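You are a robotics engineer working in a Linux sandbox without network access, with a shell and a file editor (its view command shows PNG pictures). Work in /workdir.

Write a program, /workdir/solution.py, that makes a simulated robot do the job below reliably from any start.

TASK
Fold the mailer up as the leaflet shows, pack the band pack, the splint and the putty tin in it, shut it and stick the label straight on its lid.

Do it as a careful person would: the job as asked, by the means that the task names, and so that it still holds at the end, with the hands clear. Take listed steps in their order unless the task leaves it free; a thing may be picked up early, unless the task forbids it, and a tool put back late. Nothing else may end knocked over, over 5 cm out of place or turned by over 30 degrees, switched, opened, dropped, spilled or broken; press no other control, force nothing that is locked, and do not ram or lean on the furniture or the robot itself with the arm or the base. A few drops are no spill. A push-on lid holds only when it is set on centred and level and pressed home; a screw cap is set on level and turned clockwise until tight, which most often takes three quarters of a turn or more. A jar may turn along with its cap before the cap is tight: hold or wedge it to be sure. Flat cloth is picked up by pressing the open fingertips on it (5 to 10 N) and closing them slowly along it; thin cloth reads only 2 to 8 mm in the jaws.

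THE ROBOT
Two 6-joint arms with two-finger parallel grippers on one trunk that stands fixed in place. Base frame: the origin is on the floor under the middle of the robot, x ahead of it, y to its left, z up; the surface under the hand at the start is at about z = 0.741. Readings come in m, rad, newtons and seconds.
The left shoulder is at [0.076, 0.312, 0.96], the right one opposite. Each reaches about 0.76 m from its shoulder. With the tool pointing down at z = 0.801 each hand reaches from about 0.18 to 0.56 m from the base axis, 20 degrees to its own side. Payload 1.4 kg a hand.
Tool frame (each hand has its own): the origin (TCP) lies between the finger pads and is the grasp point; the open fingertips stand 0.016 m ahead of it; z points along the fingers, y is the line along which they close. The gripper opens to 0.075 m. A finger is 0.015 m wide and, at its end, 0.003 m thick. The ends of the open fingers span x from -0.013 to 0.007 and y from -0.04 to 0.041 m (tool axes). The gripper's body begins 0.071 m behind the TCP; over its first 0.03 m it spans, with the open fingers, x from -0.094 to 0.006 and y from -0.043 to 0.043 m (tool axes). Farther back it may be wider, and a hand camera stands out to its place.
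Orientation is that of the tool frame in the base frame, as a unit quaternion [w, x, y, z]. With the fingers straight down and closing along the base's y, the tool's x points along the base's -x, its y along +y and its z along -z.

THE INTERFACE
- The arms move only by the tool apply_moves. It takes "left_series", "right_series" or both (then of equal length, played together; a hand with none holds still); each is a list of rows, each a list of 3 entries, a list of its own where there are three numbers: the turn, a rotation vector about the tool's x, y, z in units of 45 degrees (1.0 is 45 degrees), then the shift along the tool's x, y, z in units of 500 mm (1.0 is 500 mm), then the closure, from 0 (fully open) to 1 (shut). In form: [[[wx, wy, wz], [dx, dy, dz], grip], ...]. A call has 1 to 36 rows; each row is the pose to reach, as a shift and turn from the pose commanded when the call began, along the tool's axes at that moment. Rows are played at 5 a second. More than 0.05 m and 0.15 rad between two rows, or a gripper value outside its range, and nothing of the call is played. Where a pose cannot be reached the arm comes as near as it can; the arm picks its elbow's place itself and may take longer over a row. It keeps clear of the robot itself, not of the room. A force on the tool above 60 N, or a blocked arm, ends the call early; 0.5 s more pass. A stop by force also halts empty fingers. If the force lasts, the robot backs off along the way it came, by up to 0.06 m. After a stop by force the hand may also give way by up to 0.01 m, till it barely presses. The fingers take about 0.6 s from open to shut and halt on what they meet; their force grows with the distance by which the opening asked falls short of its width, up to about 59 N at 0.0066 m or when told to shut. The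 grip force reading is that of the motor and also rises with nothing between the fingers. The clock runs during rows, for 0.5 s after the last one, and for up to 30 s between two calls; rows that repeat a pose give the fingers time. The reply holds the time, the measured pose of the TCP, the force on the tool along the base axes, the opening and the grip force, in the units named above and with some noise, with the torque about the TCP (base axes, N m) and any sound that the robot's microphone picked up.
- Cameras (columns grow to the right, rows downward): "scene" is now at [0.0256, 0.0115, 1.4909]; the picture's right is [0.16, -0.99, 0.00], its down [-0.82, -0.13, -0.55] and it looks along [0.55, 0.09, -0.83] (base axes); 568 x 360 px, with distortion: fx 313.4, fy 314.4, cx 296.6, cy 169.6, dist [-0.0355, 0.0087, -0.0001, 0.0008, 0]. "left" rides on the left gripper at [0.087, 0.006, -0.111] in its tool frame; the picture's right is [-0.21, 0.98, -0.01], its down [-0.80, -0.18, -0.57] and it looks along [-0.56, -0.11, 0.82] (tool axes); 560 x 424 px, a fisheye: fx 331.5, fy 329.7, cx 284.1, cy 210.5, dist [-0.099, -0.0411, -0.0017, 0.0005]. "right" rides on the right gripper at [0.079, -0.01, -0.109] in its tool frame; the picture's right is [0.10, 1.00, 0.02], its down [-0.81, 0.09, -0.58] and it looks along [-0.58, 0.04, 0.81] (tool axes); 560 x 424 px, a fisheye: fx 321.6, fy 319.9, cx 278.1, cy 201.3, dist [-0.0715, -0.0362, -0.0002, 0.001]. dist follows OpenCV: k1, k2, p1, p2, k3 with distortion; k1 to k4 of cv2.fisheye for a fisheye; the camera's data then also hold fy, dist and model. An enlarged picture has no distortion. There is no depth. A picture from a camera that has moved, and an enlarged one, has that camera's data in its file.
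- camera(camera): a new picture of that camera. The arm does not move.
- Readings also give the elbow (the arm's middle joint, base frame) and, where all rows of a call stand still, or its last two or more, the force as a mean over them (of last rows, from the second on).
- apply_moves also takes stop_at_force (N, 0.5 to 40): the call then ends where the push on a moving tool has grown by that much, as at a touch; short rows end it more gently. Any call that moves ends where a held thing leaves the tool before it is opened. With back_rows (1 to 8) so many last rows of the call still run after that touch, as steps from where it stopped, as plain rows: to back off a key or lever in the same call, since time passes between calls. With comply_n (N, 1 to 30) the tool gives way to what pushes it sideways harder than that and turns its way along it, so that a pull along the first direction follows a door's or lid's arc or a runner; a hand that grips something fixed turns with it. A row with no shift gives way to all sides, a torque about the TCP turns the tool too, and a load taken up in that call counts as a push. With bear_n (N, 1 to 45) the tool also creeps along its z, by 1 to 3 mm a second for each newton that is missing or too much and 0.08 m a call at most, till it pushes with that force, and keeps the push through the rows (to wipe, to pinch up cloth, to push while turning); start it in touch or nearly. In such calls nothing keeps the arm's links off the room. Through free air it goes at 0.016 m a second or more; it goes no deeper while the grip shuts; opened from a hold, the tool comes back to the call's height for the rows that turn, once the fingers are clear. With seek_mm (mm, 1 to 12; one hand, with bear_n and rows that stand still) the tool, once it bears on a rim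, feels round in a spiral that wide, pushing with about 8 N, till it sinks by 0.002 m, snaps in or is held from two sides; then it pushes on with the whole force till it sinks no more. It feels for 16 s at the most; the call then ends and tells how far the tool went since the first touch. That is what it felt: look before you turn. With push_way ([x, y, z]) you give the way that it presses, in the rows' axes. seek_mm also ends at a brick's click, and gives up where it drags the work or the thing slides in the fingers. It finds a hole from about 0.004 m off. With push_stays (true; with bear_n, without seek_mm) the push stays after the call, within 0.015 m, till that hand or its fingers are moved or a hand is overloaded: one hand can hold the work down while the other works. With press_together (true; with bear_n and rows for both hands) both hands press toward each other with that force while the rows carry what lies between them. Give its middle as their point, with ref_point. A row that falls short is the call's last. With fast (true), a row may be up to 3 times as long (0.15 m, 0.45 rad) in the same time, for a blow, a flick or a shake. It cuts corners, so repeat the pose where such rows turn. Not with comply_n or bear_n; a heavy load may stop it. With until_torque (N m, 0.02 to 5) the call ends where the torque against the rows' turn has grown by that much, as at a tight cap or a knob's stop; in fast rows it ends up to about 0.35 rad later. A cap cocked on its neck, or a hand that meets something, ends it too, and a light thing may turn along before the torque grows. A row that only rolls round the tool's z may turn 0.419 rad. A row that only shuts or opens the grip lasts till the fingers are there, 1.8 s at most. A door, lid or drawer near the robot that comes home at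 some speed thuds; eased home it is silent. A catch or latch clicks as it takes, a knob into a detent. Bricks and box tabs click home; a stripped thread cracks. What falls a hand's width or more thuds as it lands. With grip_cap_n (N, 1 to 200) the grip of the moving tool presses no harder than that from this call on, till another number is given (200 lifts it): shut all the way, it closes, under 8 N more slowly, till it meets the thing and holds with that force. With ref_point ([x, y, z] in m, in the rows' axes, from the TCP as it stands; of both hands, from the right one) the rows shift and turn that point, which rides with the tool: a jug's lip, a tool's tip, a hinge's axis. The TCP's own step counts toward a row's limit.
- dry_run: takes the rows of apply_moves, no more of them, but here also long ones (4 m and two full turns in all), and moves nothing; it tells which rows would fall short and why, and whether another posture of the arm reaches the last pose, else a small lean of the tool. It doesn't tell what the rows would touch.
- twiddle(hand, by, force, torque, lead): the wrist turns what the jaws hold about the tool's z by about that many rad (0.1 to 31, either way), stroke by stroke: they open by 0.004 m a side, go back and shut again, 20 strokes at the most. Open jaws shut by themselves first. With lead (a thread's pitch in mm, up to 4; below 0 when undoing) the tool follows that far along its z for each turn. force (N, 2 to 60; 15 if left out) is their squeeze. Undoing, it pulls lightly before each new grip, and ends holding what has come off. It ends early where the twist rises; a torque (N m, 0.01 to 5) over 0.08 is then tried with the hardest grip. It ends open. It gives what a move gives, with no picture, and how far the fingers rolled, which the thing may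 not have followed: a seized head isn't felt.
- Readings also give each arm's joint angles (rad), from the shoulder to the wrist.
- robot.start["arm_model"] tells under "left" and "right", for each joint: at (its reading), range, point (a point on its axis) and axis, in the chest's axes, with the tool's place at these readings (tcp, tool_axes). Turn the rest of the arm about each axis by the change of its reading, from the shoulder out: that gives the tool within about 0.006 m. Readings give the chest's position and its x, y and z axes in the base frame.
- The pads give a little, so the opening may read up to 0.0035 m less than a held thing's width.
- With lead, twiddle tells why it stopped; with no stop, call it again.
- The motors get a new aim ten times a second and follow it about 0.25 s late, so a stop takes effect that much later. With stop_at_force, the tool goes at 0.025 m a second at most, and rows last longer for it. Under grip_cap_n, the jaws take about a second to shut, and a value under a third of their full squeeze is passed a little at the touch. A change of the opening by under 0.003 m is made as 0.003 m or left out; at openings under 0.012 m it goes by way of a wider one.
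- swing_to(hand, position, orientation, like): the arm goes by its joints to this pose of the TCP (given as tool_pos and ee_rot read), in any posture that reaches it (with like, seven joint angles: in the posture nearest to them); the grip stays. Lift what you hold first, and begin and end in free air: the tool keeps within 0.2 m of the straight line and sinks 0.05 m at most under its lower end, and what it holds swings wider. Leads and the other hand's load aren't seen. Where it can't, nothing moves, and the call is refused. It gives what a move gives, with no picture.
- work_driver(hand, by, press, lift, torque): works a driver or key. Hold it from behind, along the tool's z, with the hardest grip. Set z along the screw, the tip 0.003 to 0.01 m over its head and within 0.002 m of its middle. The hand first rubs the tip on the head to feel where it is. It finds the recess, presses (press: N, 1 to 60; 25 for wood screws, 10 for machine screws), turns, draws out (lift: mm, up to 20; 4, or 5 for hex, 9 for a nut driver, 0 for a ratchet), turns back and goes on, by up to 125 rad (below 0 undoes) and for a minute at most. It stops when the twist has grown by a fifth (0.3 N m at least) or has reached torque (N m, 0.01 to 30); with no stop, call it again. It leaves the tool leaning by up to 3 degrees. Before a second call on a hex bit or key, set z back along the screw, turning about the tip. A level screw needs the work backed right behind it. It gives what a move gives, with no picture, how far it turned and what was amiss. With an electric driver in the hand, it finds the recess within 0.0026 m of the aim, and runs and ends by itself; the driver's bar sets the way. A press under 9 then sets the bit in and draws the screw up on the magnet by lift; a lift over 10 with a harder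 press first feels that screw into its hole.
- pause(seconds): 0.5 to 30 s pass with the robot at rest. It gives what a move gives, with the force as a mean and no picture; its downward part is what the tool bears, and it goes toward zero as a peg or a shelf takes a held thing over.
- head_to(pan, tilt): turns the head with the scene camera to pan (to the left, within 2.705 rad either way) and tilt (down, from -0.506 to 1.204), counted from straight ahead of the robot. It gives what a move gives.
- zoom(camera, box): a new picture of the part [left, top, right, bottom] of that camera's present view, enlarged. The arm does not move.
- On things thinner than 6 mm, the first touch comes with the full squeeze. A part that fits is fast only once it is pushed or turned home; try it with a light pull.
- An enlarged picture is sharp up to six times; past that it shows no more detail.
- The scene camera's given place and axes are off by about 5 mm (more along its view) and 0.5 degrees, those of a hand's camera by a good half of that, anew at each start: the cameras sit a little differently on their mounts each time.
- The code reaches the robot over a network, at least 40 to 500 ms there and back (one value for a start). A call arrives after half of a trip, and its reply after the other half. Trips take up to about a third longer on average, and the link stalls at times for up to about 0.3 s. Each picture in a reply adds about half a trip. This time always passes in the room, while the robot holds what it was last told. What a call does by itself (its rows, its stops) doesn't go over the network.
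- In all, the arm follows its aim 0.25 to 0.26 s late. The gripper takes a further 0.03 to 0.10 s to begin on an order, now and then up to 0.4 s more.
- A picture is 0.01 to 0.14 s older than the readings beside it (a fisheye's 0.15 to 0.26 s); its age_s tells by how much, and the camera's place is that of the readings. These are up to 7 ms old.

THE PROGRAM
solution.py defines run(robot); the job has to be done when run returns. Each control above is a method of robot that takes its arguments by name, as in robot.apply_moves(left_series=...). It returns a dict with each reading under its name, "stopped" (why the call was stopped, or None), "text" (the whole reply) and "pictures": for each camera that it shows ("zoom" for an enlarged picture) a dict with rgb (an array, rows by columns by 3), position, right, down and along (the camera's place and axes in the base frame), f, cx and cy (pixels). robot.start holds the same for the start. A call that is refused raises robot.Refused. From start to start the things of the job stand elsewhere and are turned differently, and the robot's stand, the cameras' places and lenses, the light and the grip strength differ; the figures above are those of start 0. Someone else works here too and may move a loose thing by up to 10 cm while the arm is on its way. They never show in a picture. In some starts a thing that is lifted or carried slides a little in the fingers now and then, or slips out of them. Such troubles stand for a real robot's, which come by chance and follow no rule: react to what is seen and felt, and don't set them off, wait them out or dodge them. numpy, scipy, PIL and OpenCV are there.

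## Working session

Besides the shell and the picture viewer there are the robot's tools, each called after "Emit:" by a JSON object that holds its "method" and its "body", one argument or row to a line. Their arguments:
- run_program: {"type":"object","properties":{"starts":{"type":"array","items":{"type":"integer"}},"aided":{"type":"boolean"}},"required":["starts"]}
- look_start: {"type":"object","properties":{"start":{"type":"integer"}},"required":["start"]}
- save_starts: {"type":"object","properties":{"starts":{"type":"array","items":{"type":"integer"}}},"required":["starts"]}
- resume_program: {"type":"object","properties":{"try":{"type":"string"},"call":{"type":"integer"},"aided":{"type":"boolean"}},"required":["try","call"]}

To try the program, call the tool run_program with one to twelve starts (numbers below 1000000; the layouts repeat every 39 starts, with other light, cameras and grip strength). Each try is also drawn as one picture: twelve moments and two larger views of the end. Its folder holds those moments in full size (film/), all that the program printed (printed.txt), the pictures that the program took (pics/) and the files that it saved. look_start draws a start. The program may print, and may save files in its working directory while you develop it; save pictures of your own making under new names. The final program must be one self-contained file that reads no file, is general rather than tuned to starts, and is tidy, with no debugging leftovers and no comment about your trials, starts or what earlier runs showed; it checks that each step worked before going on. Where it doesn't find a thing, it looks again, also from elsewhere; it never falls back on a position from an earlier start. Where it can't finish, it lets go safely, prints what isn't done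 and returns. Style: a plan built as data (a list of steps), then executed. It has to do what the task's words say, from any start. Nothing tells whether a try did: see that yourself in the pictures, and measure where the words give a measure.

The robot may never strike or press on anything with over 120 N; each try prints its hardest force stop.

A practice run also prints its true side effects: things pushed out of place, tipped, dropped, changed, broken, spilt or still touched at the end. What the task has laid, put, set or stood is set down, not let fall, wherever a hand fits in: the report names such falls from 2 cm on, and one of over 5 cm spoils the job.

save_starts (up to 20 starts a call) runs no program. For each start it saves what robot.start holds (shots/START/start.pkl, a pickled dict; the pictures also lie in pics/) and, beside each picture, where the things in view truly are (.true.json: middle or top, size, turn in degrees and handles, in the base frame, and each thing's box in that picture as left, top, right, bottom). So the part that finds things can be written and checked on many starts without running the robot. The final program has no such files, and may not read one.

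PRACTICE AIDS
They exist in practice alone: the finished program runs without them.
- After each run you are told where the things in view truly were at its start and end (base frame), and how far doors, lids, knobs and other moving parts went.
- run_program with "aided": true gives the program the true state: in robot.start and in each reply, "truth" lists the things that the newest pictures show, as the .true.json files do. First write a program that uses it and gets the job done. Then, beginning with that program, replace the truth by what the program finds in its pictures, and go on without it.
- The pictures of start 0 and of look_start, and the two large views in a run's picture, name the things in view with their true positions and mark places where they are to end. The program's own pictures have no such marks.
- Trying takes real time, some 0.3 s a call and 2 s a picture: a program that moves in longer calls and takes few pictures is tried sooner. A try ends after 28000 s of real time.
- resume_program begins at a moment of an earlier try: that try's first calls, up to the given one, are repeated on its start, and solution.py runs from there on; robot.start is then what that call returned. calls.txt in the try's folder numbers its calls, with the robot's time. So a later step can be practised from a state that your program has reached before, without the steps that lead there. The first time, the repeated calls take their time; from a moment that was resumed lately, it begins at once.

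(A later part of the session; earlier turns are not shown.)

View /workdir/tmp/m.jpg

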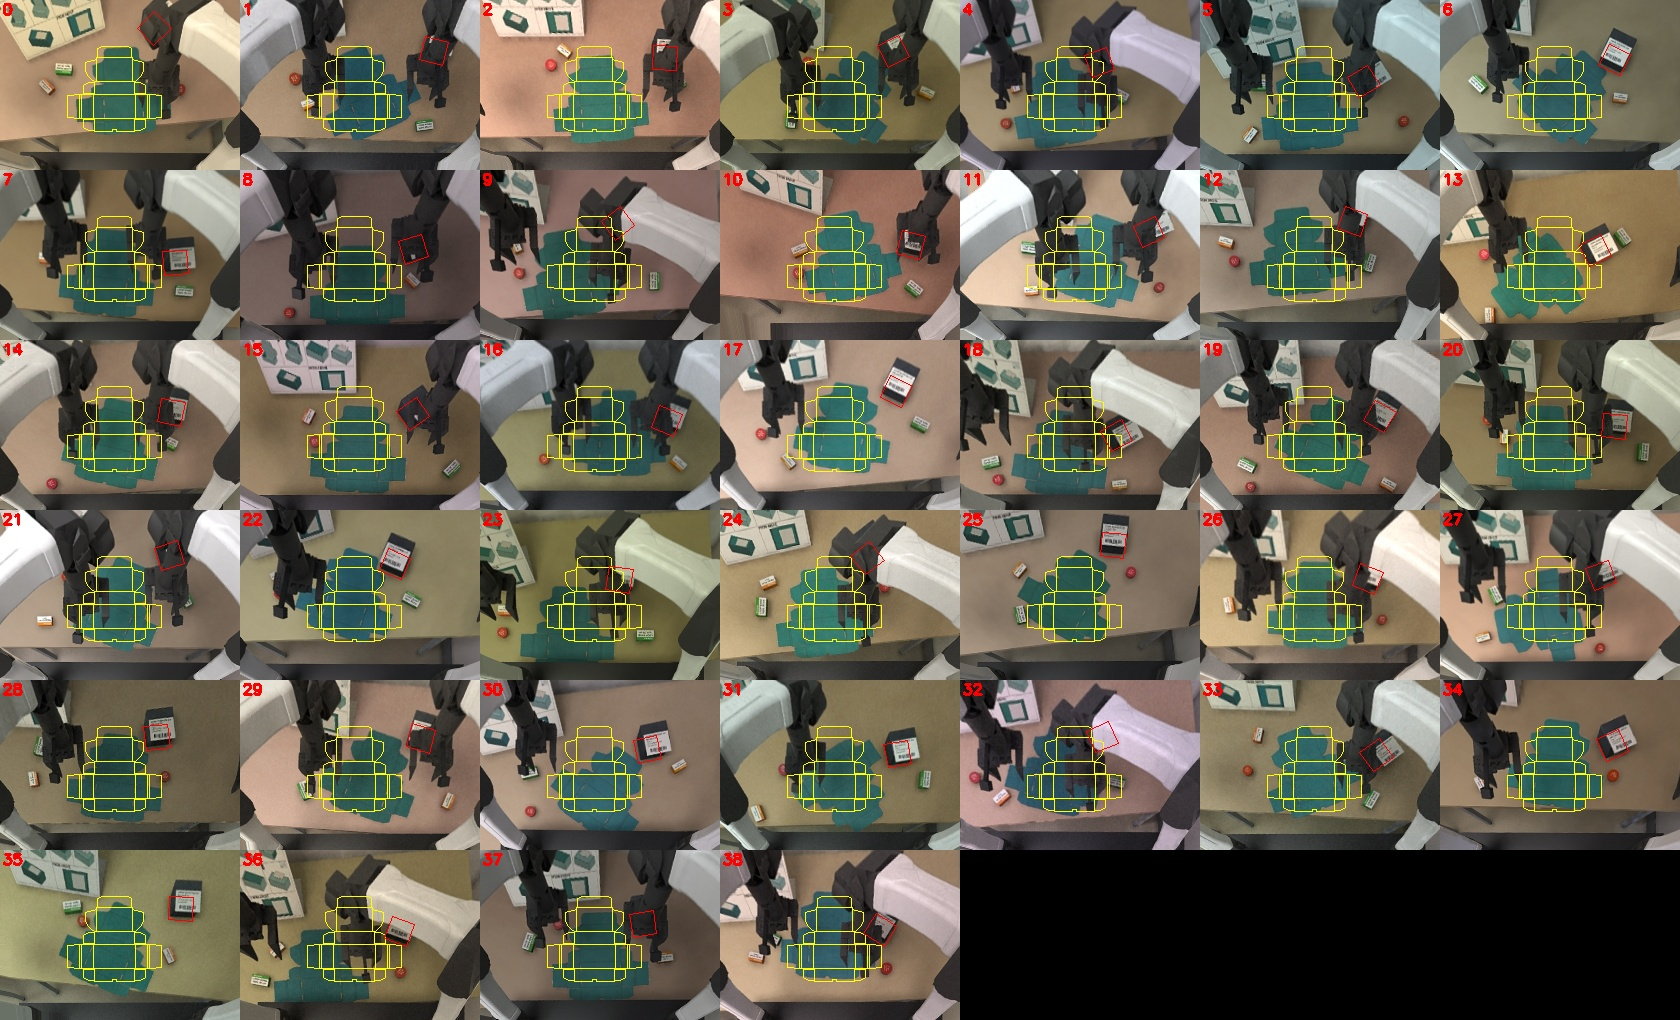

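```bash
cd /workdir && mkdir -p old && cp -r src exp old/ && python3 - <<'E'
s=open('src/core.py').read()
cam=s[s.index('# ---------------------------------------------------------------- cameras'):]
head='''import math

import cv2
import numpy as np
from scipy.optimize import least_squares
from scipy.sparse.csgraph import dijkstra
from scipy.spatial.transform import Rotation

MM = 0.001
DEG = math.pi / 180
EX, EY, EZ = np.eye(3)
HANDS = ("left", "right")
OTHER = {"left": "right", "right": "left"}
SIDE = {"left": -1, "right": 1}


class Trouble(Exception):
    """Something that did not work."""


# ---------------------------------------------------------------- geometry
# Poses are 4 x 4 matrices. Most functions also take stacks of them.

def unit(v):
    v = np.asarray(v, float)
    return v / (np.linalg.norm(v, axis=-1, keepdims=True) + 1e-12)


def rot(vector):
    return Rotation.from_rotvec(np.array(vector, float)).as_matrix()


def rotvec(matrix):
    return Rotation.from_matrix(np.array(matrix)).as_rotvec()


def pose(turn=None, place=(0, 0, 0)):
    turn, place = np.eye(3) if turn is None else turn, np.asarray(place, float)
    T = np.zeros(np.broadcast_shapes(turn.shape[:-2], place.shape[:-1]) + (4, 4))
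    T[..., :3, :3], T[..., :3, 3], T[..., 3, 3] = turn, place, 1
    return T


def level(x, y, z, yaw):
    return pose(rot(EZ * yaw), (x, y, z))


def yaw_of(T):
    return math.atan2(T[1, 0], T[0, 0])


def inverse(T):
    back = np.swapaxes(T[..., :3, :3], -1, -2)
    return pose(back, -(back @ T[..., :3, 3:])[..., 0])


def apply(T, points):
    """Points taken through a pose; a stack of poses gives a stack of point sets."""
    points = np.asarray(points, float)
    shift = T[..., None, :3, 3] if T.ndim > 2 and points.ndim > 1 else T[..., :3, 3]
    return points @ np.swapaxes(T[..., :3, :3], -1, -2) + shift


def axes(z, x):
    """The turn whose z axis is z and whose x axis is as near x as it can be."""
    z = unit(z)
    x = unit(np.asarray(x, float) - z * np.dot(x, z))
    return np.column_stack([x, np.cross(z, x), z])


def about(point, vector):
    """A turn by a rotation vector about a line through a point."""
    R = rot(vector)
    return pose(R, point - R @ np.asarray(point, float))


def blend(A, B, share):
    share = np.asarray(share, float)[..., None]
    turn = rotvec(A[:3, :3].T @ B[:3, :3])
    return pose(A[:3, :3] @ rot(turn * share), A[:3, 3] + (B[:3, 3] - A[:3, 3]) * share)


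def gap(A, B):
    """Distance and angle between poses."""
    cosine = (np.sum(A[..., :3, :3] * B[..., :3, :3], axis=(-1, -2)) - 1) / 2
    return np.linalg.norm(A[..., :3, 3] - B[..., :3, 3], axis=-1), np.arccos(np.clip(cosine, -1, 1))


def wrap(angle, period=2 * math.pi):
    return (angle + period / 2) % period - period / 2


def along_outline(corners, step):
    """Points on a closed outline, and the outline's direction at each."""
    points, ways = [], []
    for a, b in zip(corners, np.roll(corners, -1, 0)):
        count = max(1, round(np.linalg.norm(b - a) / step))
        points.append(a + np.outer((np.arange(count) + 0.5) / count, b - a))
        ways.append(np.tile(unit(b - a), (count, 1)))
    return np.vstack(points), np.vstack(ways)


# ---------------------------------------------------------------- arms
# Joint vectors: base yaw, shoulder, elbow, wrist pitch, wrist yaw, roll, with the same signs for both arms.

ARM_BASE = {"left": np.array([0.06, 0.3, 0.96]), "right": np.array([0.06, -0.3, 0.96])}
LINKS = np.array([[0.02, 0, 0], [0, 0, 0.264], [0.245, 0, 0.06], [0.074, 0, 0], [0, 0, 0], [0.1663, 0, -0.044]])
JOINT_AXES = np.array([EZ, EY, EY, EY, -EZ, EX])
JOINT_SKEWS = np.array([np.cross(np.eye(3), axis) for axis in JOINT_AXES])
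FLANGE = np.array([[0.0, 0, 1], [0, 1, 0], [-1, 0, 0]])
JOINT_LOW = np.array([-2.5, -1.535, -1.535, -1.535, -1.535, -2.059])
JOINT_HIGH = np.array([2.5, 2.059, 1.483, 1.535, 1.535, 2.059])
JOINT_STIFFNESS = np.array([80.0, 80, 80, 10, 10, 10])
TIP = np.array([0, 0, 15.5]) * MM


def reading_from_joints(hand, q):
    s = SIDE[hand]
    return [float(v) for v in (s * q[0], q[1], 0, q[2] + math.pi / 2, q[3], s * q[4] + math.pi / 2, s * q[5])]


def forward(hand, q):
    """The tool's pose, and a point on each joint's axis with that axis."""
    q = np.asarray(q, float)
    R, p = np.broadcast_to(np.eye(3), q.shape[:-1] + (3, 3)), np.broadcast_to(ARM_BASE[hand], q.shape[:-1] + (3,))
    points, lines = [], []
    for j, skew in enumerate(JOINT_SKEWS):
        points.append(p)
        lines.append(R @ JOINT_AXES[j])
        angle = q[..., j, None, None]
        R = R @ (np.eye(3) + np.sin(angle) * skew + (1 - np.cos(angle)) * (skew @ skew))
        p = p + R @ LINKS[j]
    return pose(R @ FLANGE, p), np.stack(points, -2), np.stack(lines, -2)


def joint_room(q):
    return np.minimum(q - JOINT_LOW, JOINT_HIGH - q).min(-1)


def solve_arm(hand, T):
    """Joints for a tool pose, elbow up, and their least distance from a limit (below 0: out of reach)."""
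    F = T[..., :3, :3] @ FLANGE.T
    x, y, z = np.moveaxis(T[..., :3, 3] - F @ LINKS[5] - ARM_BASE[hand], -1, 0)
    yaw = np.arctan2(y, x)
    c, s = np.cos(yaw)[..., None], np.sin(yaw)[..., None]
    ahead, across = c * F[..., 0, :] + s * F[..., 1, :], c * F[..., 1, :] - s * F[..., 0, :]
    side = -np.arcsin(np.clip(across[..., 0], -1, 1))
    pitch = np.arctan2(-F[..., 2, 0], ahead[..., 0])
    roll = np.arctan2(-across[..., 2], across[..., 1])
    r = np.hypot(x, y) - LINKS[0, 0] - LINKS[3, 0] * np.cos(pitch)
    h = z + LINKS[3, 0] * np.sin(pitch)
    upper, fore, span = LINKS[1, 2], math.hypot(LINKS[2, 0], LINKS[2, 2]), np.hypot(r, h)
    bend = np.arccos(np.clip((span ** 2 - upper ** 2 - fore ** 2) / (2 * upper * fore), -1, 1))
    shoulder = np.arctan2(r, h) - np.arctan2(fore * np.sin(bend), upper + fore * np.cos(bend))
    elbow = bend - math.atan2(LINKS[2, 0], LINKS[2, 2])
    q = np.stack([yaw, shoulder, elbow, wrap(pitch - shoulder - elbow), side, roll], -1)
    return q, np.minimum(joint_room(q), 8 * (upper + fore - 0.005 - span))


def pushing(hand, T, force):
    """The pose to ask of the soft joints so that the fingertips, stopped at T, push with this force."""
    q = solve_arm(hand, T)[0]
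    _, points, lines = forward(hand, q)
    levers = np.cross(lines, apply(T, TIP)[..., None, :] - points)
    return forward(hand, q + (levers @ np.asarray(force, float)[..., None])[..., 0] / JOINT_STIFFNESS)[0]


def gravity_torques(hand, q):
    T, points, lines = forward(hand, q)
    middles = np.concatenate([(points[..., 1:4, :] + points[..., 2:5, :]) / 2, points[..., 4:5, :],
                              apply(T, [-0.044, 0, -0.095])[..., None, :]], -2)
    weights = -9.81 * np.triu(np.tile([1.24, 0.85, 0.46, 0.35, 0.6], (6, 1)), -1)
    moments = weights @ middles - weights.sum(1)[:, None] * points
    return lines[..., 0] * moments[..., 1] - lines[..., 1] * moments[..., 0]


'''
open('src/core.py','w').write(head+cam)
b=open('src/blank.py').read()
b=b.replace("place[name]","place[name]").replace("axis * angle) if angle","axis * angle * DEG) if angle").replace("where these creases put it","where these creases (degrees) put it")
b+='''

def _cover(outline):
    """Points spread over a panel."""
    low, high = outline.min(0), outline.max(0)
    grid = [(x, y, low[2]) for x in np.arange(low[0] + 0.012, high[0], 0.016)
            for y in np.arange(low[1] + 0.012, high[1], 0.016)
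            if cv2.pointPolygonTest(outline[:, :2].astype(np.float32), (x, y), True) > 0.005]
    return np.vstack([outline, along_outline(outline, 0.01)[0], np.reshape(grid, (-1, 3))])


PANEL_POINTS = {name: _cover(panel[3]) for name, panel in PANELS.items()}


def raised_points(angles, without=()):
    """Points of the panels that stand off the table."""
    places = folded(angles)
    points = np.vstack([apply(places[name], PANEL_POINTS[name]) for name in PANELS if name not in without])
    return points[points[:, 2] > 5 * MM]
'''
open('src/blank.py','w').write(b)
E
cat > src/motion.py <<'E'


# ---------------------------------------------------------------- keeping clear

FULL_OPENING = 75 * MM


def arm_balls(hand, q):
    """Balls that cover an arm from its upper arm to its wrist: centres and radii."""
    _, points, lines = forward(hand, q)
    shoulder, elbow, knuckle, wrist = (points[..., j, :] for j in (1, 2, 3, 4))
    crook = elbow + 0.055 * unit(np.cross(knuckle - elbow, lines[..., 2, :]))
    centres = [wrist, wrist - 0.045 * lines[..., 4, :], knuckle]
    centres += [knuckle + (crook - knuckle) * s for s in (0.25, 0.5, 0.75, 1)] + [elbow, (shoulder + 2 * elbow) / 3]
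    return np.stack(centres, -2), np.array([40, 45, 48, 42, 42, 45, 50, 58, 52]) * MM


def gripper_balls(T, closure):
    half = (1 - closure) * FULL_OPENING / 2 / MM
    balls = [(-44, 0, -115, 40), (86, 0, -122, 20), (50, 0, -122, 12), (15, 0, -122, 12)]
    for s in (-1, 1):
        balls += [(x, s * max(20, half + 10), -70, 33) for x in (-15, -72)]
        balls += [(-20, s * half, -32, 28), (-3, s * half, 2, 14)]
    balls = np.array(balls) * MM
    return apply(T, balls[:, :3]), balls[:, 3]


def whole_arm(hand, T, closure):
    """Balls for an arm and its gripper at one or more poses, in one list."""
    T = np.reshape(T, (-1, 4, 4))
    (a, ra), (b, rb) = arm_balls(hand, solve_arm(hand, T)[0]), gripper_balls(T, closure)
    return np.concatenate([a, b], 1).reshape(-1, 3), np.tile(np.concatenate([ra, rb]), len(T))


def from_gripper(x, y, z, closure):
    """Roughly how far points in the tool's frame are from the gripper, all in mm."""
    half = (1 - closure) * FULL_OPENING / 2 / MM
    out, ahead, wide = np.abs(y) - half, z - 16, np.abs(x + 44) - 51
    finger = np.maximum.reduce([-out, out - 27, 0.94 * (out - 2.5) + 0.35 * ahead, wide, ahead, -66 - z,
                                0.79 * ahead - 0.61 * (x + 7)])
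    plate = np.maximum.reduce([wide, np.abs(y) - 43, np.abs(z + 76) - 14])
    motor = np.maximum(np.sqrt((x + 47) ** 2 + y ** 2) - 34, np.abs(z + 120) - 35)
    camera = np.sqrt((x - np.clip(x, -20, 86)) ** 2 + y ** 2 + (z + 122) ** 2) - np.clip(x / 4, 8, 20)
    return np.minimum.reduce([finger, plate, motor, camera]), np.sqrt(x ** 2 + out ** 2 + ahead ** 2)


def nearest(centres, radii, points, reach=0.0):
    """For each set of balls, its least distance from points (or from balls with the radii in reach)."""
    flat, points = centres.reshape(-1, 3).astype(np.float32), points.astype(np.float32)
    squares = (flat ** 2).sum(1)[:, None] - 2 * flat @ points.T + (points ** 2).sum(1)
    least = (np.sqrt(np.maximum(squares, 0)) - np.float32(reach)).min(1)
    return (least.reshape(centres.shape[:2]) - radii).min(1)


class Room:
    """What one arm has to keep clear of: the table, points of things, the other arm and the robot's trunk."""

    def __init__(self, hand, table, points, other):
        self.hand, self.table, self.points, self.other = hand, table, points, other

    def clearance(self, T, closure, touching=False):
        """The least gap at each pose. A touching tool is forgiven what is close to its fingertips."""
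        q, _ = solve_arm(self.hand, T)
        (arm, arm_radii), (tool, tool_radii) = arm_balls(self.hand, q), gripper_balls(T, closure)
        half = (1 - closure) * FULL_OPENING / 2 / MM
        corners = [(x, s * y, z) for x in (7, -95) for s in (-1, 1) for y, z in ((half + 27, -50), (43, -66))]
        corners += [(104, 0, -118), (90, 0, -104)] + ([] if touching else [(0, -half, 17), (0, half, 17)])
        gaps = np.minimum(apply(T, np.array(corners) * MM)[..., 2].min(1), (arm[..., 2] - arm_radii).min(1))
        gaps -= self.table + CARD
        for centre, limit in ((apply(T, [-0.044, 0, -0.085]), 0.232), (arm[:, 0], 0.188), (tool[:, 1], 0.16)):
            gaps = np.minimum(gaps, np.maximum(centre[:, 0] - limit, centre[:, 2] - 0.79 - limit))
        gaps = np.minimum(gaps, nearest(np.concatenate([arm, tool], 1), np.concatenate([arm_radii, tool_radii]),
                                        *self.other))
        left = np.flatnonzero(gaps > -0.02) if len(self.points) else []
        for first in range(0, len(left), 100):
            some = left[first:first + 100]
            back = inverse(T[some]).astype(np.float32) / np.float32(MM)
            x, y, z = np.moveaxis(back[:, :3, :3] @ self.points.T.astype(np.float32) + back[:, :3, 3:], 1, 0)
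            away, from_tips = from_gripper(x, y, z, closure)
            if touching:
                away += np.maximum(0, 16 - 0.3 * from_tips)
            gaps[some] = np.minimum.reduce([gaps[some], away.min(1) * MM,
                                            nearest(arm[some, :6], arm_radii[:6], self.points)])
        return gaps

    def route(self, start, goal, closure, random):
        """Joint vectors of a free way between two poses."""
        ends = np.array([start, goal])
        end_joints, end_gaps = solve_arm(self.hand, ends)[0], self.clearance(ends, closure)
        weights = np.array([0.4, 0.4, 0.3, 0.2, 0.2, 0.12])

        def free(a, b):
            q = np.linspace(a, b, 3 + int(np.linalg.norm((b - a) * weights) / 0.012))
            off_ends = np.linalg.norm((q[:, None] - end_joints) * weights, axis=2)
            wanted = np.minimum(0.015, (end_gaps - 0.002 + 0.08 * off_ends).min(1))
            return np.all(self.clearance(forward(self.hand, q)[0], closure) >= wanted)

        if free(*end_joints):
            return end_joints
        for count, spread in ((60, 0.05), (200, 0.09)):
            shares = np.clip(random.uniform(-0.5, 1.5, (count, 1)), 0, 1)
            T = forward(self.hand, end_joints[0] + shares * (end_joints[1] - end_joints[0]))[0]
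            T[:, :3, 3] += (random.normal(0, 0.5, (count, 3)) + random.uniform(0, 2.5, (count, 1)) * EZ
                            - random.uniform(0, 1.5, (count, 1)) * T[:, :3, 2]) * spread
            T[:, :3, :3] = T[:, :3, :3] @ rot(random.normal(0, 2 * spread, (count, 3)))
            q, room = solve_arm(self.hand, T)
            nodes = np.vstack([end_joints, q[(room > 0.05) & (self.clearance(T, closure) > 0.016)]])
            lengths = np.linalg.norm((nodes[:, None] - nodes) * weights, axis=2) + 0.01
            lengths[0, 1] = lengths[1, 0] = 0
            tried = set()
            for _ in range(150):
                before = dijkstra(lengths, indices=1, return_predecessors=True)[1]
                if before[0] < 0:
                    break
                way = [0]
                while way[-1] != 1:
                    way.append(before[way[-1]])
                for a, b in zip(way, way[1:]):
                    if (a, b) not in tried and not free(nodes[a], nodes[b]):
                        lengths[a, b] = lengths[b, a] = 0
                        for node in {a, b} - {0, 1}:
                            lengths[node] *= 1.15
                            lengths[:, node] *= 1.15
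                        break
                    tried.add((a, b))
                else:
                    return nodes[way]
        raise Trouble(f"the {self.hand} hand has no free way")


def _turns():
    """Tool orientations spread over all that point down or sideways."""
    turns = []
    for tilt, count in ((0, 1), (12, 8), (24, 12), (35, 16), (45, 24), (54, 24), (66, 24), (78, 24), (90, 24)):
        for lean in np.arange(count) * 2 * math.pi / count:
            tip_over = rot(tilt * DEG * np.array([math.cos(lean), math.sin(lean), 0]))
            turns += [tip_over @ rot(EZ * heading * DEG) @ axes(-EZ, EX) for heading in range(0, 360, 15)]
    return np.array(turns)


TURNS = _turns()


class Touch:
    """A place for the fingertips on a stroke, in mm in the work's frame.

    normal: of a surface through the point, on which the tips are to lie; angles: the mailer's creases by then;
    force: to push with; like: gives each orientation a cost; without: panels that may be brushed.
    """

    def __init__(self, point, normal=None, angles=None, force=(0, 0, 0), like=None, without=(), closure=1.0):
        self.point, self.normal, self.angles = np.asarray(point, float) * MM, normal, angles or {}
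        self.force, self.like, self.without, self.closure = np.asarray(force, float), like, without, closure

    def poses(self, turns):
        place = self.point - turns @ TIP
        if self.normal is not None:
            place += np.outer(np.abs(self.normal @ turns) @ [6 * MM, 2.5 * MM, 0], self.normal)
        return pose(turns, place)


def near(axis, way, degrees, either=False):
    """A liking for orientations with a tool axis (0, 1, 2) along a way, or either way; none beyond so many degrees."""
    def cost(turns):
        cosine = turns[:, :, axis] @ unit(way)
        off = np.arccos(np.clip(np.abs(cosine) if either else cosine, -1, 1)) / (degrees * DEG)
        return np.where(off < 1, off ** 2, np.inf)
    return cost


def both(*likings):
    return lambda turns: sum(liking(turns) for liking in likings)


def plan_stroke(frame, touches, rooms, turns=TURNS):
    """Tool poses for a row of touches that stay in reach, keep clear and turn little; with their cost."""
    trail, total, last = [], None, None
    for touch, room in zip(touches, rooms):
        T = frame @ touch.poses(turns)
        q, reach = solve_arm(room.hand, T)
        if touch.force.any():
            reach = np.minimum(reach, solve_arm(room.hand, pushing(room.hand, T, frame[:3, :3] @ touch.force))[1])
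        cost = np.where(reach > 0.04, (np.maximum(0, 0.3 - reach) / 0.2) ** 2, np.inf) + 0.1 * q[:, 4] ** 4
        if touch.like:
            cost += touch.like(turns)
        kept = np.flatnonzero(np.isfinite(cost))
        before = np.zeros(len(kept), int)
        if last is not None and len(kept):
            cosine = (turns[kept].reshape(-1, 9) @ turns[last].reshape(-1, 9).T - 1) / 2
            ways = np.where(cosine > math.cos(40 * DEG), 8 * (1 - cosine) + total, np.inf)
            cost[kept] += ways.min(1)
            before, kept = ways.argmin(1)[np.isfinite(cost[kept])], kept[np.isfinite(cost[kept])]
        gaps = room.clearance(T[kept], touch.closure, touching=True) if len(kept) else np.zeros(0)
        cost = cost[kept] + (np.maximum(0, 0.014 - gaps) / 0.006) ** 2
        best = [k for k in np.argsort(cost)[:500] if gaps[k] > 0]
        if not best:
            raise Trouble(f"the {room.hand} hand has no room for touch {len(trail) + 1} of its stroke")
        total, last = cost[best], kept[best]
        trail.append((T[last], before[best]))
    poses, k = [], 0
    for T, before in reversed(trail):
        poses.append(T[k])
        k = before[k]
    return np.array(poses[::-1]), float(total[0])


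# ---------------------------------------------------------------- moving

class Arm:
    """One arm: what it was told, what it reads, and how its true pose differs from the read one."""

    # wrist zeros, turn and shift of the base, sag of four joints, play of two, turn and shift of the camera
    USUAL = np.array([0] * 9 + [0.0005, 0.0002, 0.0005, 0.0003, 0.0025, 0.0015] + [0] * 6, float)
    SPREAD = np.array([0.04] * 3 + [0.008] * 3 + [0.007] * 3 + [0.0003, 0.0003, 0.002, 0.001, 0.0015, 0.001]
                      + [0.005] * 3 + [0.003] * 3)

    def __init__(self, hand, start):
        self.hand = hand
        self.errors = self.USUAL.copy()
        self.update(start)
        self.closure = float(np.clip(1 - self.opening / FULL_OPENING, 0, 1))
        self.told = self.read
        self.mount = inverse(self.read) @ View(start["pictures"][hand]).given

    def update(self, reply):
        self.read = read_pose(reply, self.hand)
        self.opening = reply[self.hand + "_opening"]
        self.force = np.array(reply[self.hand + "_contact_force"])

    @staticmethod
    def _bend(torques, errors):
        bend = np.zeros_like(torques)
        bend[..., 3:] += errors[:3]
        bend[..., 1:5] += errors[9:13] * torques[..., 1:5]
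        bend[..., 3:5] += errors[13:15] * np.tanh(torques[..., 3:5] / 0.1)
        return bend

    def _base(self, errors):
        return pose(None, errors[6:9]) @ about(ARM_BASE[self.hand], errors[3:6])

    def true_at(self, q, torques, errors):
        return self._base(errors) @ forward(self.hand, q + self._bend(torques, errors))[0]

    def to_true(self, read):
        q = solve_arm(self.hand, read)[0]
        return self.true_at(q, gravity_torques(self.hand, q), self.errors)

    def to_read(self, true):
        q = solve_arm(self.hand, inverse(self._base(self.errors)) @ true)[0]
        q = q - self._bend(gravity_torques(self.hand, q), self.errors)
        return forward(self.hand, np.clip(q, JOINT_LOW + 0.01, JOINT_HIGH - 0.01))[0]

    def camera_mount(self, errors=None):
        errors = self.errors if errors is None else errors
        return self.mount @ pose(rot(errors[15:18]), errors[18:21])

    @property
    def at(self):
        return self.to_true(self.read)

    @property
    def aim(self):
        return self.to_true(self.told)


class Rig:
    """The robot, moved by true poses of its tools."""

    def __init__(self, robot):
        self.robot = robot
        self.arms = {hand: Arm(hand, robot.start) for hand in HANDS}
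        self.reply = robot.start
        self.heard = ""

    def note(self, reply):
        self.reply = reply
        self.heard += reply["text"]
        for arm in self.arms.values():
            arm.update(reply)
        return reply

    def wait(self, seconds=0.5):
        self.note(self.robot.pause(seconds=seconds))

    def swing(self, hand, read):
        """Goes by the joints to a pose as it is read; this also makes the commanded pose known again."""
        self.note(self.robot.swing_to(hand=hand, position=read[:3, 3].tolist(), orientation=quaternion(read),
                                      like=reading_from_joints(hand, solve_arm(hand, read)[0])))
        self.arms[hand].told = read

    def move(self, paths, speed=0.1, spin=0.62, **options):
        """Plays paths of equal length together: {hand: [pose or (pose, closure), ...]}."""
        rows = {hand: [] for hand in paths}
        last = {hand: (self.arms[hand].aim, self.arms[hand].closure) for hand in paths}
        for goals in zip(*paths.values()):
            goals = {hand: goal if isinstance(goal, tuple) else (goal, last[hand][1])
                     for hand, goal in zip(paths, goals)}
            gaps = np.array([gap(last[hand][0], goals[hand][0]) for hand in paths])
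            count = max(1, math.ceil(5 * np.max(gaps / [speed, spin]) - 0.05))
            shares = np.arange(1, count + 1) / count
            for hand in paths:
                (A, a), (B, b) = last[hand], goals[hand]
                rows[hand] += zip(self.arms[hand].to_read(blend(A, B, shares)), a + (b - a) * shares)
            last = goals
        return self.play(rows, **options)

    def follow(self, hand, joints, closure):
        """Goes through joint vectors as briskly as rows allow."""
        q = np.vstack([np.linspace(a, b, 200) for a, b in zip(joints, joints[1:])])
        T = forward(hand, q)[0]
        shifts, turns = gap(T[:-1], T[1:])
        rows = np.cumsum(np.maximum(shifts / 0.04, turns / 0.125))
        count = max(1, math.ceil(rows[-1]))
        chosen = np.searchsorted(rows, rows[-1] * np.arange(1, count + 1) / count - 1e-9) + 1
        return self.play({hand: [(read, closure) for read in self.arms[hand].to_read(T[chosen])]})

    def play(self, rows, **options):
        """Plays rows of read poses and closures; tells whether all were played to the full."""
        total = len(next(iter(rows.values())))
        size = math.ceil(total / math.ceil(total / 36))
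        for first in range(0, total, size):
            series = {}
            for hand, steps in rows.items():
                back = inverse(self.arms[hand].told)
                series[hand + "_series"] = [
                    [(rotvec((back @ T)[:3, :3]) / (45 * DEG)).tolist(), ((back @ T)[:3, 3] / 0.5).tolist(),
                     float(np.clip(closure, 0, 1))] for T, closure in steps[first:first + size]]
            reply = self.note(self.robot.apply_moves(**series, **options))
            for hand, steps in rows.items():
                self.arms[hand].told, self.arms[hand].closure = steps[first:first + size][-1]
            astray = [hand for hand in rows if reply["stopped"] or f"{hand} hand out of reach" in reply["text"]]
            for hand in astray:
                try:
                    self.swing(hand, self.arms[hand].read)
                except self.robot.Refused:
                    self.arms[hand].told = self.arms[hand].read
            if astray:
                return False
        return True

    def grip(self, hand, closure, **options):
        return self.play({hand: [(self.arms[hand].told, closure)] * 2}, **options)
E
cat > src/work.py <<'E'


# ---------------------------------------------------------------- working on the mailer

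def box_points(T, size, step=0.02):
    """Points on the sides and top of a box that stands on the origin of T."""
    grid = np.stack(np.meshgrid(*[np.linspace(-0.5, 0.5, 2 + int(s / step)) for s in size]), -1).reshape(-1, 3)
    grid = grid[(np.abs(grid).max(1) == 0.5) & (grid[:, 2] > -0.5)]
    return apply(T, (grid + [0, 0, 0.5]) * size)


class Bench:
    """The robot together with what is known of the things on the table."""

    def __init__(self, rig):
        self.rig, self.arms = rig, rig.arms
        self.mailer = None
        self.angles = {}
        self.things = {}
        self.random = np.random.default_rng(0)

    def room(self, hand, angles=None, without=(), other=None):
        """The room for a hand, with the other arm where it is, or at the given poses."""
        points = [apply(self.mailer, raised_points({**self.angles, **(angles or {})}, without))]
        points += [cloud for name, cloud in self.things.items() if name not in without]
        arm = self.arms[OTHER[hand]]
        balls = whole_arm(arm.hand, arm.at, arm.closure) if other is None else whole_arm(arm.hand, other, 1.0)
        return Room(hand, self.mailer[2, 3], np.vstack(points), balls)

    def plan(self, hand, touches, other=None, turns=TURNS):
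        rooms = [self.room(hand, touch.angles, touch.without, other) for touch in touches]
        return plan_stroke(self.mailer, touches, rooms, turns)[0]

    def travel(self, hand, goal, closure=1.0):
        """Takes a hand through free air to a pose."""
        arm = self.arms[hand]
        joints = self.room(hand).route(arm.aim, goal, min(closure, arm.closure), self.random)
        if not self.rig.follow(hand, joints, closure):
            raise Trouble(f"the {hand} hand was stopped on its way")

    def pushed(self, hand, touches, poses):
        return [(pushing(hand, T, self.mailer[:3, :3] @ touch.force), touch.closure)
                for touch, T in zip(touches, poses)]

    def stroke(self, hand, touches, poses, speed=0.07):
        return self.rig.move({hand: self.pushed(hand, touches, poses)}, speed)

    def tip(self, hand):
        """Where the fingertips are in the mailer's frame, in mm."""
        return apply(inverse(self.mailer) @ self.arms[hand].at, TIP) / MM

    def hold(self, hand, spot, touches=(), poses=None, force=20, like=None):
        """Pins the mailer down at a spot with shut fingertips, clear of the other hand's coming stroke."""
        room = self.room(hand, other=poses)
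        room.points = np.vstack([room.points] + [apply(self.mailer, raised_points({**self.angles, **touch.angles}))
                                                 for touch in touches[::-2]])
        room.points = np.unique(room.points.round(4), axis=0)
        touch = Touch((*spot, 3), EZ, force=-force * EZ, like=like or near(2, -EZ, 56))
        T = plan_stroke(self.mailer, [touch], [room])[0][0]
        self.travel(hand, pose(None, 0.02 * EZ) @ T)
        self.rig.move({hand: [T, pushing(hand, T, -force * EZ)]})

    def let_go(self, hand, rise=0.02):
        T = self.arms[hand].at
        self.rig.move({hand: [T, pose(None, rise * EZ) @ T]}, 0.15)


def on_panel(name, x, y, angles, lift=0, **more):
    """A touch on a panel's outside at a place of the flat blank, or so far off it."""
    place = folded(angles)[name]
    return Touch(apply(place, np.array([x, y, -lift]) * MM) / MM, -place[:3, 2], angles, **more)
E
cat > exp/dev.py <<'E'

# ---- development helpers
import time
np.set_printoptions(precision=1,suppress=True,linewidth=200)
_LOG=open('log.txt','w')
def log(*a):
    print(*a,file=_LOG);_LOG.flush()
TRUE_NAMES={'front wall':'front','back wall':'back','lid':'lid','tuck flap':'tuck'};SHORT={'front':'F','back':'B','lid':'lid','tuck':'tuck'}
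for _s in HANDS:
    for _n,_m,_k in (('front ear','front ear','fe'),('back ear','back ear','be'),('outer wall','outer','o'),('wall top','top','t'),('inner wall','inner','i'),('lid wing','wing','w')):
        TRUE_NAMES[f'{_s} {_n}']=f'{_s} {_m}';SHORT[f'{_s} {_m}']=_s[0].upper()+_k
TRUTH={};TRUE_ANGLES={}
def take_truth(r):
    for t in r.get('truth',[]):
        TRUTH[t['name']]=t
        if 'now' in t and t['name'][7:] in TRUE_NAMES: TRUE_ANGLES[TRUE_NAMES[t['name'][7:]]]=t['now']
KNOWN=('time_s','left_','right_','chest','head pan','left joints','right joints')
_note=Rig.note
def _noted(self,r):
    take_truth(r);e=' ; '.join(l for l in r['text'].split('\n') if l and not l.startswith(KNOWN))
    if e or r['stopped']: log('   >>',f"[{r['time_s']:.0f}s]",r['stopped'] or '',e[:260])
    return _note(self,r)
Rig.note=_noted
def tstr(r):
    if 'mailer' not in TRUTH: return ''
    t=TRUTH['mailer'];fresh={TRUE_NAMES.get(u['name'][7:]) for u in r.get('truth',[])}
    return f"M{[int(round(v*1000)) for v in t['centre']]} {t['yaw']:.0f} t{t['tilt']} | "+' '.join(sorted(f"{SHORT[n]}{'=' if n in fresh else '~'}{a:.0f}" for n,a in TRUE_ANGLES.items() if abs(a)>0.6))
def true_mailer():
    m=TRUTH['mailer'];z=m['centre'][2]-0.0015
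    P,Q=[np.zeros(2)],[m['centre'][:2]];F=folded(TRUE_ANGLES)
    return level(*m['centre'][:2],(m['centre'][2]+sum(m['foot_top_z']))/3-0.0015,m['yaw']*DEG)
def sync(b):
    b.mailer=true_mailer();b.angles=dict(TRUE_ANGLES)
    for n in ('band pack','splint','putty tin'):
        if n in TRUTH: t=TRUTH[n];b.things[n]=box_points(level(*t['centre'][:2],t['foot_top_z'][0],t['yaw']*DEG),t['size'])
    if 'label' in TRUTH and 'feeder' not in b.things:
        t=TRUTH['label'];b.things['feeder']=box_points(level(*t['centre'][:2],b.mailer[2,3],t['yaw']*DEG)@pose(None,[0,0.025,0]),(0.12,0.145,0.078))
def state(b,tag,*hands):
    rig=b.rig;s=f"[{rig.reply['time_s']:.0f}s] {tag}: ";Mi=inverse(b.mailer)
    for h in hands:
        a=rig.arms[h];A=Mi@a.at;C=Mi@a.aim
        s+=f"{h[0]} tip{apply(A,TIP)*1000} F{Mi[:3,:3]@a.force} o{a.opening*1000:.0f} "
    log(s,tstr(rig.reply))
def show(b,poses):
    Mi=inverse(b.mailer)
    log('   plan',' '.join('z%s x%s'%tuple(''.join('%+d'%round(v*9) for v in (Mi@T)[:3,k]) for k in (2,0))+';' for T in poses))
def stored_bench(robot,st=None):
    take_truth(robot.start)
    if st is None:
        c=TRUTH['mailer']['centre'];st=min({0:(.407,-.007),12:(.45,.119),25:(.447,.078)}.items(),key=lambda kv:math.hypot(kv[1][0]-c[0],kv[1][1]-c[1]))[0]
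    if 'left' not in robot.start['pictures'] or 'scene' not in robot.start['pictures']:
        r=robot.pause(seconds=0.5)
        for h in ('left','right','scene'): p=robot.camera(camera=h);take_truth(p);r['pictures'].update(p['pictures'])
        robot.start=r
    rig=Rig(robot)
    for h in HANDS:
        e,m=STORED[f'{st} {h}'];rig.arms[h].errors=np.array(e);rig.arms[h].mount=np.array(m)
        u,_,v=np.linalg.svd(rig.arms[h].mount[:3,:3]);rig.arms[h].mount[:3,:3]=u@v
    rig.sc=View(robot.start['pictures']['scene'])
    b=Bench(rig);sync(b);return b
def shot(b,p=(0,0,30),w=110):
    rig=b.rig;u=rig.sc.project(apply(b.mailer,np.array(p)*MM));u=np.clip(u,[w+1,w*.63+1],[567-w,359-w*.63])
    r=rig.robot.zoom(camera='scene',box=[int(u[0]-w),int(u[1]-w*.63),int(u[0]+w),int(u[1]+w*.63)]);take_truth(r);return r
E
cat > b.sh <<'E'
cd /workdir; cat src/core.py src/blank.py src/motion.py src/work.py exp/stored.py exp/dev.py exp/$1.py > solution.py; python3 -m py_compile solution.py
E
cat > tools/fake.py <<'E'
"""kinematic stand-in for the robot: catches code errors and planning failures offline"""
import sys,pickle,os,time,numpy as np
os.chdir('/workdir/tmp');sys.path.insert(0,'/workdir')
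import solution as S
class Fake:
    class Refused(Exception): pass
    def __init__(s,st):
        s.start=pickle.load(open(f'../shots/{st}/start.pkl','rb'));import json
        T={}
        for c in ['scene','right','left']:
            for t in json.load(open(f'../shots/{st}/pics/000_{c}.true.json'))['things']: T[t['name']]=t
        s.start['truth']=list(T.values());s.T={h:S.read_pose(s.start,h) for h in S.HANDS};s.t=0;s.g={h:0 for h in S.HANDS}
    def reply(s):
        r=dict(s.start);r.update(text='',stopped=None,time_s=s.t,truth=[])
        for h in S.HANDS: r[h+'_tool_pos']=s.T[h][:3,3].tolist();r[h+'_ee_rot']=S.quaternion(s.T[h]);r[h+'_opening']=0.075*(1-s.g[h])
        return r
    def apply_moves(s,**k):
        for h in S.HANDS:
            if h+'_series' in k:
                A=s.T[h];rows=k[h+'_series'];assert len(rows)<=36
                for w,d,g in rows:
                    B=A@S.pose(S.rot(np.array(w)*45*S.DEG),np.array(d)*0.5);a,b=S.gap(s.T[h],B);assert a<=0.05 and b<=0.15,(a,b);s.T[h]=B;s.g[h]=g
        s.t+=len(rows)*0.2+0.5;return s.reply()
    def pause(s,seconds): s.t+=seconds;return s.reply()
    def zoom(s,**k): return s.reply()
    def camera(s,**k): return s.reply()
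S.FAKE=True
t=time.time()
try: S.run(Fake(int(sys.argv[1])))
finally: print(open('log.txt').read()[-int(os.environ.get('N',3000)):],'cpu',time.time()-t)
E
cat > exp/e9.py <<'E'
FAKE=False
def arcpt(hinge,out,r,a,dz=0):
    return np.array(hinge,float)+r*(math.cos(a*DEG)*np.array(out)+math.sin(a*DEG)*EZ)+dz*EZ
def run(robot):
    b=stored_bench(robot);rig=b.rig;h='left';s=-1
    for tilt,push,top in ((24,(6,6),50),(12,(4,9),50),(35,(9,4),50)):
        sync(b)
        def lk(a,t=tilt):
            R=rot(EX*a*DEG*0.5)
            return both(near(2,R@[-s*math.sin(t*DEG),0,-math.cos(t*DEG)],14),near(1,R@EY*s,14,True),near(0,-s*EX,60))
        wo=tuple(PANELS)[1:]
        def F(a): return -s*EX*push[0]-push[1]*(rot(EX*a*DEG)@EY)
        ts=[Touch((s*128,131,25),like=lk(0)),Touch((s*128,131,-2),EZ,like=lk(0)),Touch((s*112,125,-2),EZ,like=lk(0)),Touch((s*107,124.5,-2),EZ,force=F(0),like=lk(0))]
        ts+=[Touch(arcpt((s*107,61.5,0),EY,63,a),EZ,{'back':a},F(a),lk(a),wo) for a in np.linspace(0,top,6)[1:]]
        ts+=[Touch(arcpt((s*110,61.5,0),EY,63,top-15),EZ,{'back':top},(0,0,0),lk(top),wo),Touch(arcpt((s*165,61.5,0),EY,72,top-15),EZ,{'back':top},(0,0,0),lk(top),wo)]
        P=b.plan(h,ts);show(b,P[::3])
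        if tilt==24: b.hold('right',(30,0),ts,P);state(b,'held','right')
        b.travel(h,P[0])
        for a,c in ((1,3),(3,4),(4,6),(6,9),(9,11)):
            b.stroke(h,ts[a:c],P[a:c],0.05);state(b,f'{tilt} to {c}',h)
            if c in (4,9): shot(b,(-100,110,20),60)
        if TRUE_ANGLES['back']>10 or FAKE: break
    if FAKE: TRUE_ANGLES['back']=16
    sync(b);a0=b.angles['back']
    def lk(a): return both(near(2,[-s*0.7,-0.3*min(1,max(0,(a-30)/40)),-0.7],20),near(0,[-s*0.7,0,0.7],60))
    wo=('left wing','left back ear')
    ts=[Touch((s*170,135,30),like=lk(0),without=wo),Touch((s*125,126,2),EZ,like=lk(0),without=wo),Touch((s*100,123,1),EZ,like=lk(0),without=tuple(PANELS)[1:])]
    ts+=[on_panel('back',s*92,122,{'back':a},like=lk(a),without=tuple(PANELS)[1:] if a<70 else ()) for a in (15,30,45,60,75,90,105)]
    ts+=[on_panel('back',s*x,124,{'back':a},like=lk(a),without=tuple(PANELS)[1:]) for a,x in ((80,92),(55,100),(45,175))]
    P=b.plan(h,ts);show(b,P)
    b.travel(h,P[0])
    for a,c in ((1,3),(3,5),(5,7),(7,10),(10,13)):
        b.stroke(h,ts[a:c],P[a:c]);state(b,f'sweep {c}',h)
        if c in (3,7,10,13): shot(b,(-60,80,60),90)
E
sh b.sh e9; python3 tools/fake.py 12
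```

```text
   plan z+4+0-8 x+8+0+4; z+4+0-8 x+8+0+4; z+3+2-8 x+8+0+3; z+4+4-7 x+8-1+4;
[4s] held: r tip[ 95.1 -65.5 -84.3] F[ 0.1 -0.6  0.3] o0  M[450, 119, 736] -84 t0 | 
[9s] 24 to 3: l tip[-112.   125.3    0.5] F[0.7 0.  0.4] o0  M[450, 119, 736] -84 t0 | 
[11s] 24 to 4: l tip[-73.8  77.5   1. ] F[0.7 0.  0.4] o0  M[450, 119, 736] -84 t0 | 
[12s] 24 to 6: l tip[-75.3  65.3  10.3] F[0.7 0.  0.4] o0  M[450, 119, 736] -84 t0 | 
[13s] 24 to 9: l tip[-80.9  48.3  24.8] F[0.7 0.  0.4] o0  M[450, 119, 736] -84 t0 | 
[16s] 24 to 11: l tip[-165.   120.5   44.8] F[0.7 0.  0.4] o0  M[450, 119, 736] -84 t0 | 
 cpu 0.29099273681640625Traceback (most recent call last):
  File "/workdir/tools/fake.py", line 29, in <module>
    try: S.run(Fake(int(sys.argv[1])))
         ~~~~~^^^^^^^^^^^^^^^^^^^^^^^^
  File "/workdir/solution.py", line 827, in run
    P=b.plan(h,ts);show(b,P)
  File "/workdir/solution.py", line 694, in plan
    return plan_stroke(self.mailer, touches, rooms, turns)[0]
           ~~~~~~~~~~~^^^^^^^^^^^^^^^^^^^^^^^^^^^^^^^^^^^^
  File "/workdir/solution.py", line 517, in plan_stroke
    raise Trouble(f"the {room.hand} hand has no room for touch {len(trail) + 1} of its stroke")
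solution.Trouble: the left hand has no room for touch 8 of its stroke
```

```bash
cd /workdir && python3 - <<'E'
s=open('src/motion.py').read()
s=s.replace('''        if touch.force.any():
            reach = np.minimum(reach, solve_arm(room.hand, pushing(room.hand, T, frame[:3, :3] @ touch.force))[1])
        cost = np.where(reach > 0.04, (np.maximum(0, 0.3 - reach) / 0.2) ** 2, np.inf) + 0.1 * q[:, 4] ** 4
''','''        cost = 0.1 * q[:, 4] ** 4
        if touch.force.any():
            pushed = pushing(room.hand, T, frame[:3, :3] @ touch.force)
            reach = np.minimum(reach, solve_arm(room.hand, pushed)[1])
            cost += (gap(T, pushed)[0] / 0.12) ** 2
        cost += np.where(reach > 0.04, (np.maximum(0, 0.3 - reach) / 0.2) ** 2, np.inf)
''')
open('src/motion.py','w').write(s)
s=open('exp/e9.py').read()
s=s.replace("if a<70 else ())","if a<70 else wo)").replace("-0.3*min(1,max(0,(a-30)/40)),-0.7],20)","-0.45*min(1,max(0,(a-20)/40)),-0.7],25)")
s=s.replace("state(b,'held','right')","state(b,'held','right');show(b,[b.arms['right'].at])")
open('exp/e9.py','w').write(s)
E
sh b.sh e9; python3 tools/fake.py 12
```

```text
   plan z+4+0-8 x+8+0+4; z+4+0-8 x+8+0+4; z+3+2-8 x+8+0+3; z+4+4-7 x+8-1+4;
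[7s] held: r tip[ 81.  -76.8 -83.4] F[ 0.1 -0.6  0.3] o0  M[450, 119, 736] -84 t0 | 
   plan z+0-1-9 x+7+6-1;
[12s] 24 to 3: l tip[-112.   125.3    0.5] F[0.7 0.  0.4] o0  M[450, 119, 736] -84 t0 | 
[13s] 24 to 4: l tip[-73.8  77.5   1. ] F[0.7 0.  0.4] o0  M[450, 119, 736] -84 t0 | 
[14s] 24 to 6: l tip[-75.3  65.3  10.3] F[0.7 0.  0.4] o0  M[450, 119, 736] -84 t0 | 
[16s] 24 to 9: l tip[-80.9  48.3  24.8] F[0.7 0.  0.4] o0  M[450, 119, 736] -84 t0 | 
[19s] 24 to 11: l tip[-165.   120.5   44.8] F[0.7 0.  0.4] o0  M[450, 119, 736] -84 t0 | 
   plan z+5+0-7 x+7+2+5; z+4+0-8 x+8+0+4; z+4+0-8 x+8+0+4; z+4+0-8 x+8+0+4; z+5+0-7 x+7+0+5; z+6+0-6 x+6+0+6; z+6+0-6 x+6+0+6; z+6-2-6 x+7+1+6; z+6-2-6 x+7+1+6; z+6-2-6 x+7+1+6; z+6-2-6 x+7+1+6; z+6+0-6 x+6+0+6; z+5+0-7 x+7+0+5;
[22s] sweep 3: l tip[-100.   123.3    3.5] F[0.7 0.  0.4] o0  M[450, 119, 736] -84 t0 | B~16
[23s] sweep 5: l tip[-92.  117.   26.8] F[0.7 0.  0.4] o0  M[450, 119, 736] -84 t0 | B~16
[25s] sweep 7: l tip[-92.   96.9  51. ] F[0.7 0.  0.4] o0  M[450, 119, 736] -84 t0 | B~16
[26s] sweep 10: l tip[-92.   50.9  61.3] F[0.7 0.  0.4] o0  M[450, 119, 736] -84 t0 | B~16
[29s] sweep 13: l tip[-175.   109.8   41.7] F[0.7 0.  0.4] o0  M[450, 119, 736] -84 t0 | B~16
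 cpu 0.30329203605651855
```

Emit:
{"method": "run_program", "body": {
  "starts": [12],
  "aided": true
}}

```text
start 12: the program ran to its end; ended at 61 s after 36 calls; force stops 0; side effects: kit box is still touched; picture: runs/016_start12/film.png
truly, at the start (base frame, m): mailer middle [0.45, 0.119, 0.736], turned -84.0 degrees; band pack middle [0.473, -0.23, 0.743], turned -16.0 degrees; mailer inside top [0.454, 0.119, 0.737], turned -84.0 degrees; splint middle [0.573, 0.466, 0.744], turned 74.0 degrees; putty tin middle [0.482, 0.424, 0.743], turned 27.0 degrees; label middle [0.66, -0.149, 0.809], turned -109.0 degrees; mailer right front ear middle [0.372, -0.017, 0.736], turned to -0.0 degrees (shut 90.0, open 0.0); mailer right wall top middle [0.468, -0.05, 0.736], turned to 0.0 degrees (shut 90.0, open 0.0); mailer right inner wall middle [0.472, -0.084, 0.736], turned to 0.0 degrees (shut 90.0, open 0.0); mailer right outer wall middle [0.464, -0.015, 0.736], turned to 0.0 degrees (shut 90.0, open 0.0); mailer front wall middle [0.358, 0.109, 0.736], turned to 0.0 degrees (shut 90.0, open 0.0); mailer right back ear middle [0.555, 0.002, 0.736], turned to 0.0 degrees (shut 90.0, open 0.0); mailer back wall middle [0.543, 0.129, 0.736], turned to -0.0 degrees (shut 90.0, open 0.0); mailer left front ear middle [0.346, 0.236, 0.736], turned to -0.0 degrees (shut 90.0, open 0.0); mailer left inner wall middle [0.429, 0.322, 0.736], turned to 0.0 degrees (shut 90.0, open 0.0); mailer right lid wing middle [0.647, 0.024, 0.736], turned to 0.0 degrees (shut 90.0, open 0.0)
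truly, at the end (base frame, m): mailer middle [0.444, 0.117, 0.736], turned -82.0 degrees; band pack middle [0.473, -0.23, 0.743], turned -16.0 degrees; mailer inside top [0.448, 0.118, 0.737], turned -82.0 degrees; splint middle [0.573, 0.466, 0.744], turned 74.0 degrees; putty tin middle [0.482, 0.424, 0.743], turned 27.0 degrees; label middle [0.66, -0.149, 0.809], turned -109.0 degrees; mailer left back ear middle [0.516, 0.256, 0.736], turned to 0.1 degrees (shut 90.0, open 0.0); mailer front wall middle [0.352, 0.104, 0.736], turned to 0.0 degrees (shut 90.0, open 0.0); mailer right outer wall middle [0.463, -0.017, 0.736], turned to 0.0 degrees (shut 90.0, open 0.0); mailer back wall middle [0.536, 0.13, 0.736], turned to 0.0 degrees (shut 90.0, open 0.0); mailer left lid wing middle [0.611, 0.257, 0.736], turned to 0.1 degrees (shut 90.0, open 0.0); mailer left wall top middle [0.42, 0.285, 0.736], turned to -0.0 degrees (shut 90.0, open 0.0); mailer left inner wall middle [0.415, 0.319, 0.736], turned to -0.0 degrees (shut 90.0, open 0.0); mailer left outer wall middle [0.425, 0.251, 0.736], turned to 0.0 degrees (shut 90.0, open 0.0); mailer right front ear middle [0.371, -0.022, 0.736], turned to 0.0 degrees (shut 90.0, open 0.0); mailer right back ear middle [0.552, 0.004, 0.736], turned to 0.0 degrees (shut 90.0, open 0.0)
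truly, parts that move: mailer right front ear turns from 90 (shut) to 0 (open) degrees: -0 at the start, -0 to -0 on the way, 0 at the end; mailer right wall top turns from 90 (shut) to 0 (open) degrees: 0 at the start, 0 to 0 on the way, -0 at the end; mailer right inner wall turns from 90 (shut) to 0 (open) degrees: 0 at the start, 0 to 0 on the way, -0 at the end; mailer right outer wall turns from 90 (shut) to 0 (open) degrees: 0 at the start, 0 to 0.1 on the way, 0 at the end; mailer front wall turns from 90 (shut) to 0 (open) degrees: 0 at the start, 0 to 0 on the way, 0 at the end; mailer right back ear turns from 90 (shut) to 0 (open) degrees: 0 at the start, 0 to 0.1 on the way, 0 at the end; mailer back wall turns from 90 (shut) to 0 (open) degrees: -0 at the start, -0 to -0 on the way, 0 at the end; mailer left front ear turns from 90 (shut) to 0 (open) degrees: -0 at the start, -0 to -0 on the way, 0 at the end
```

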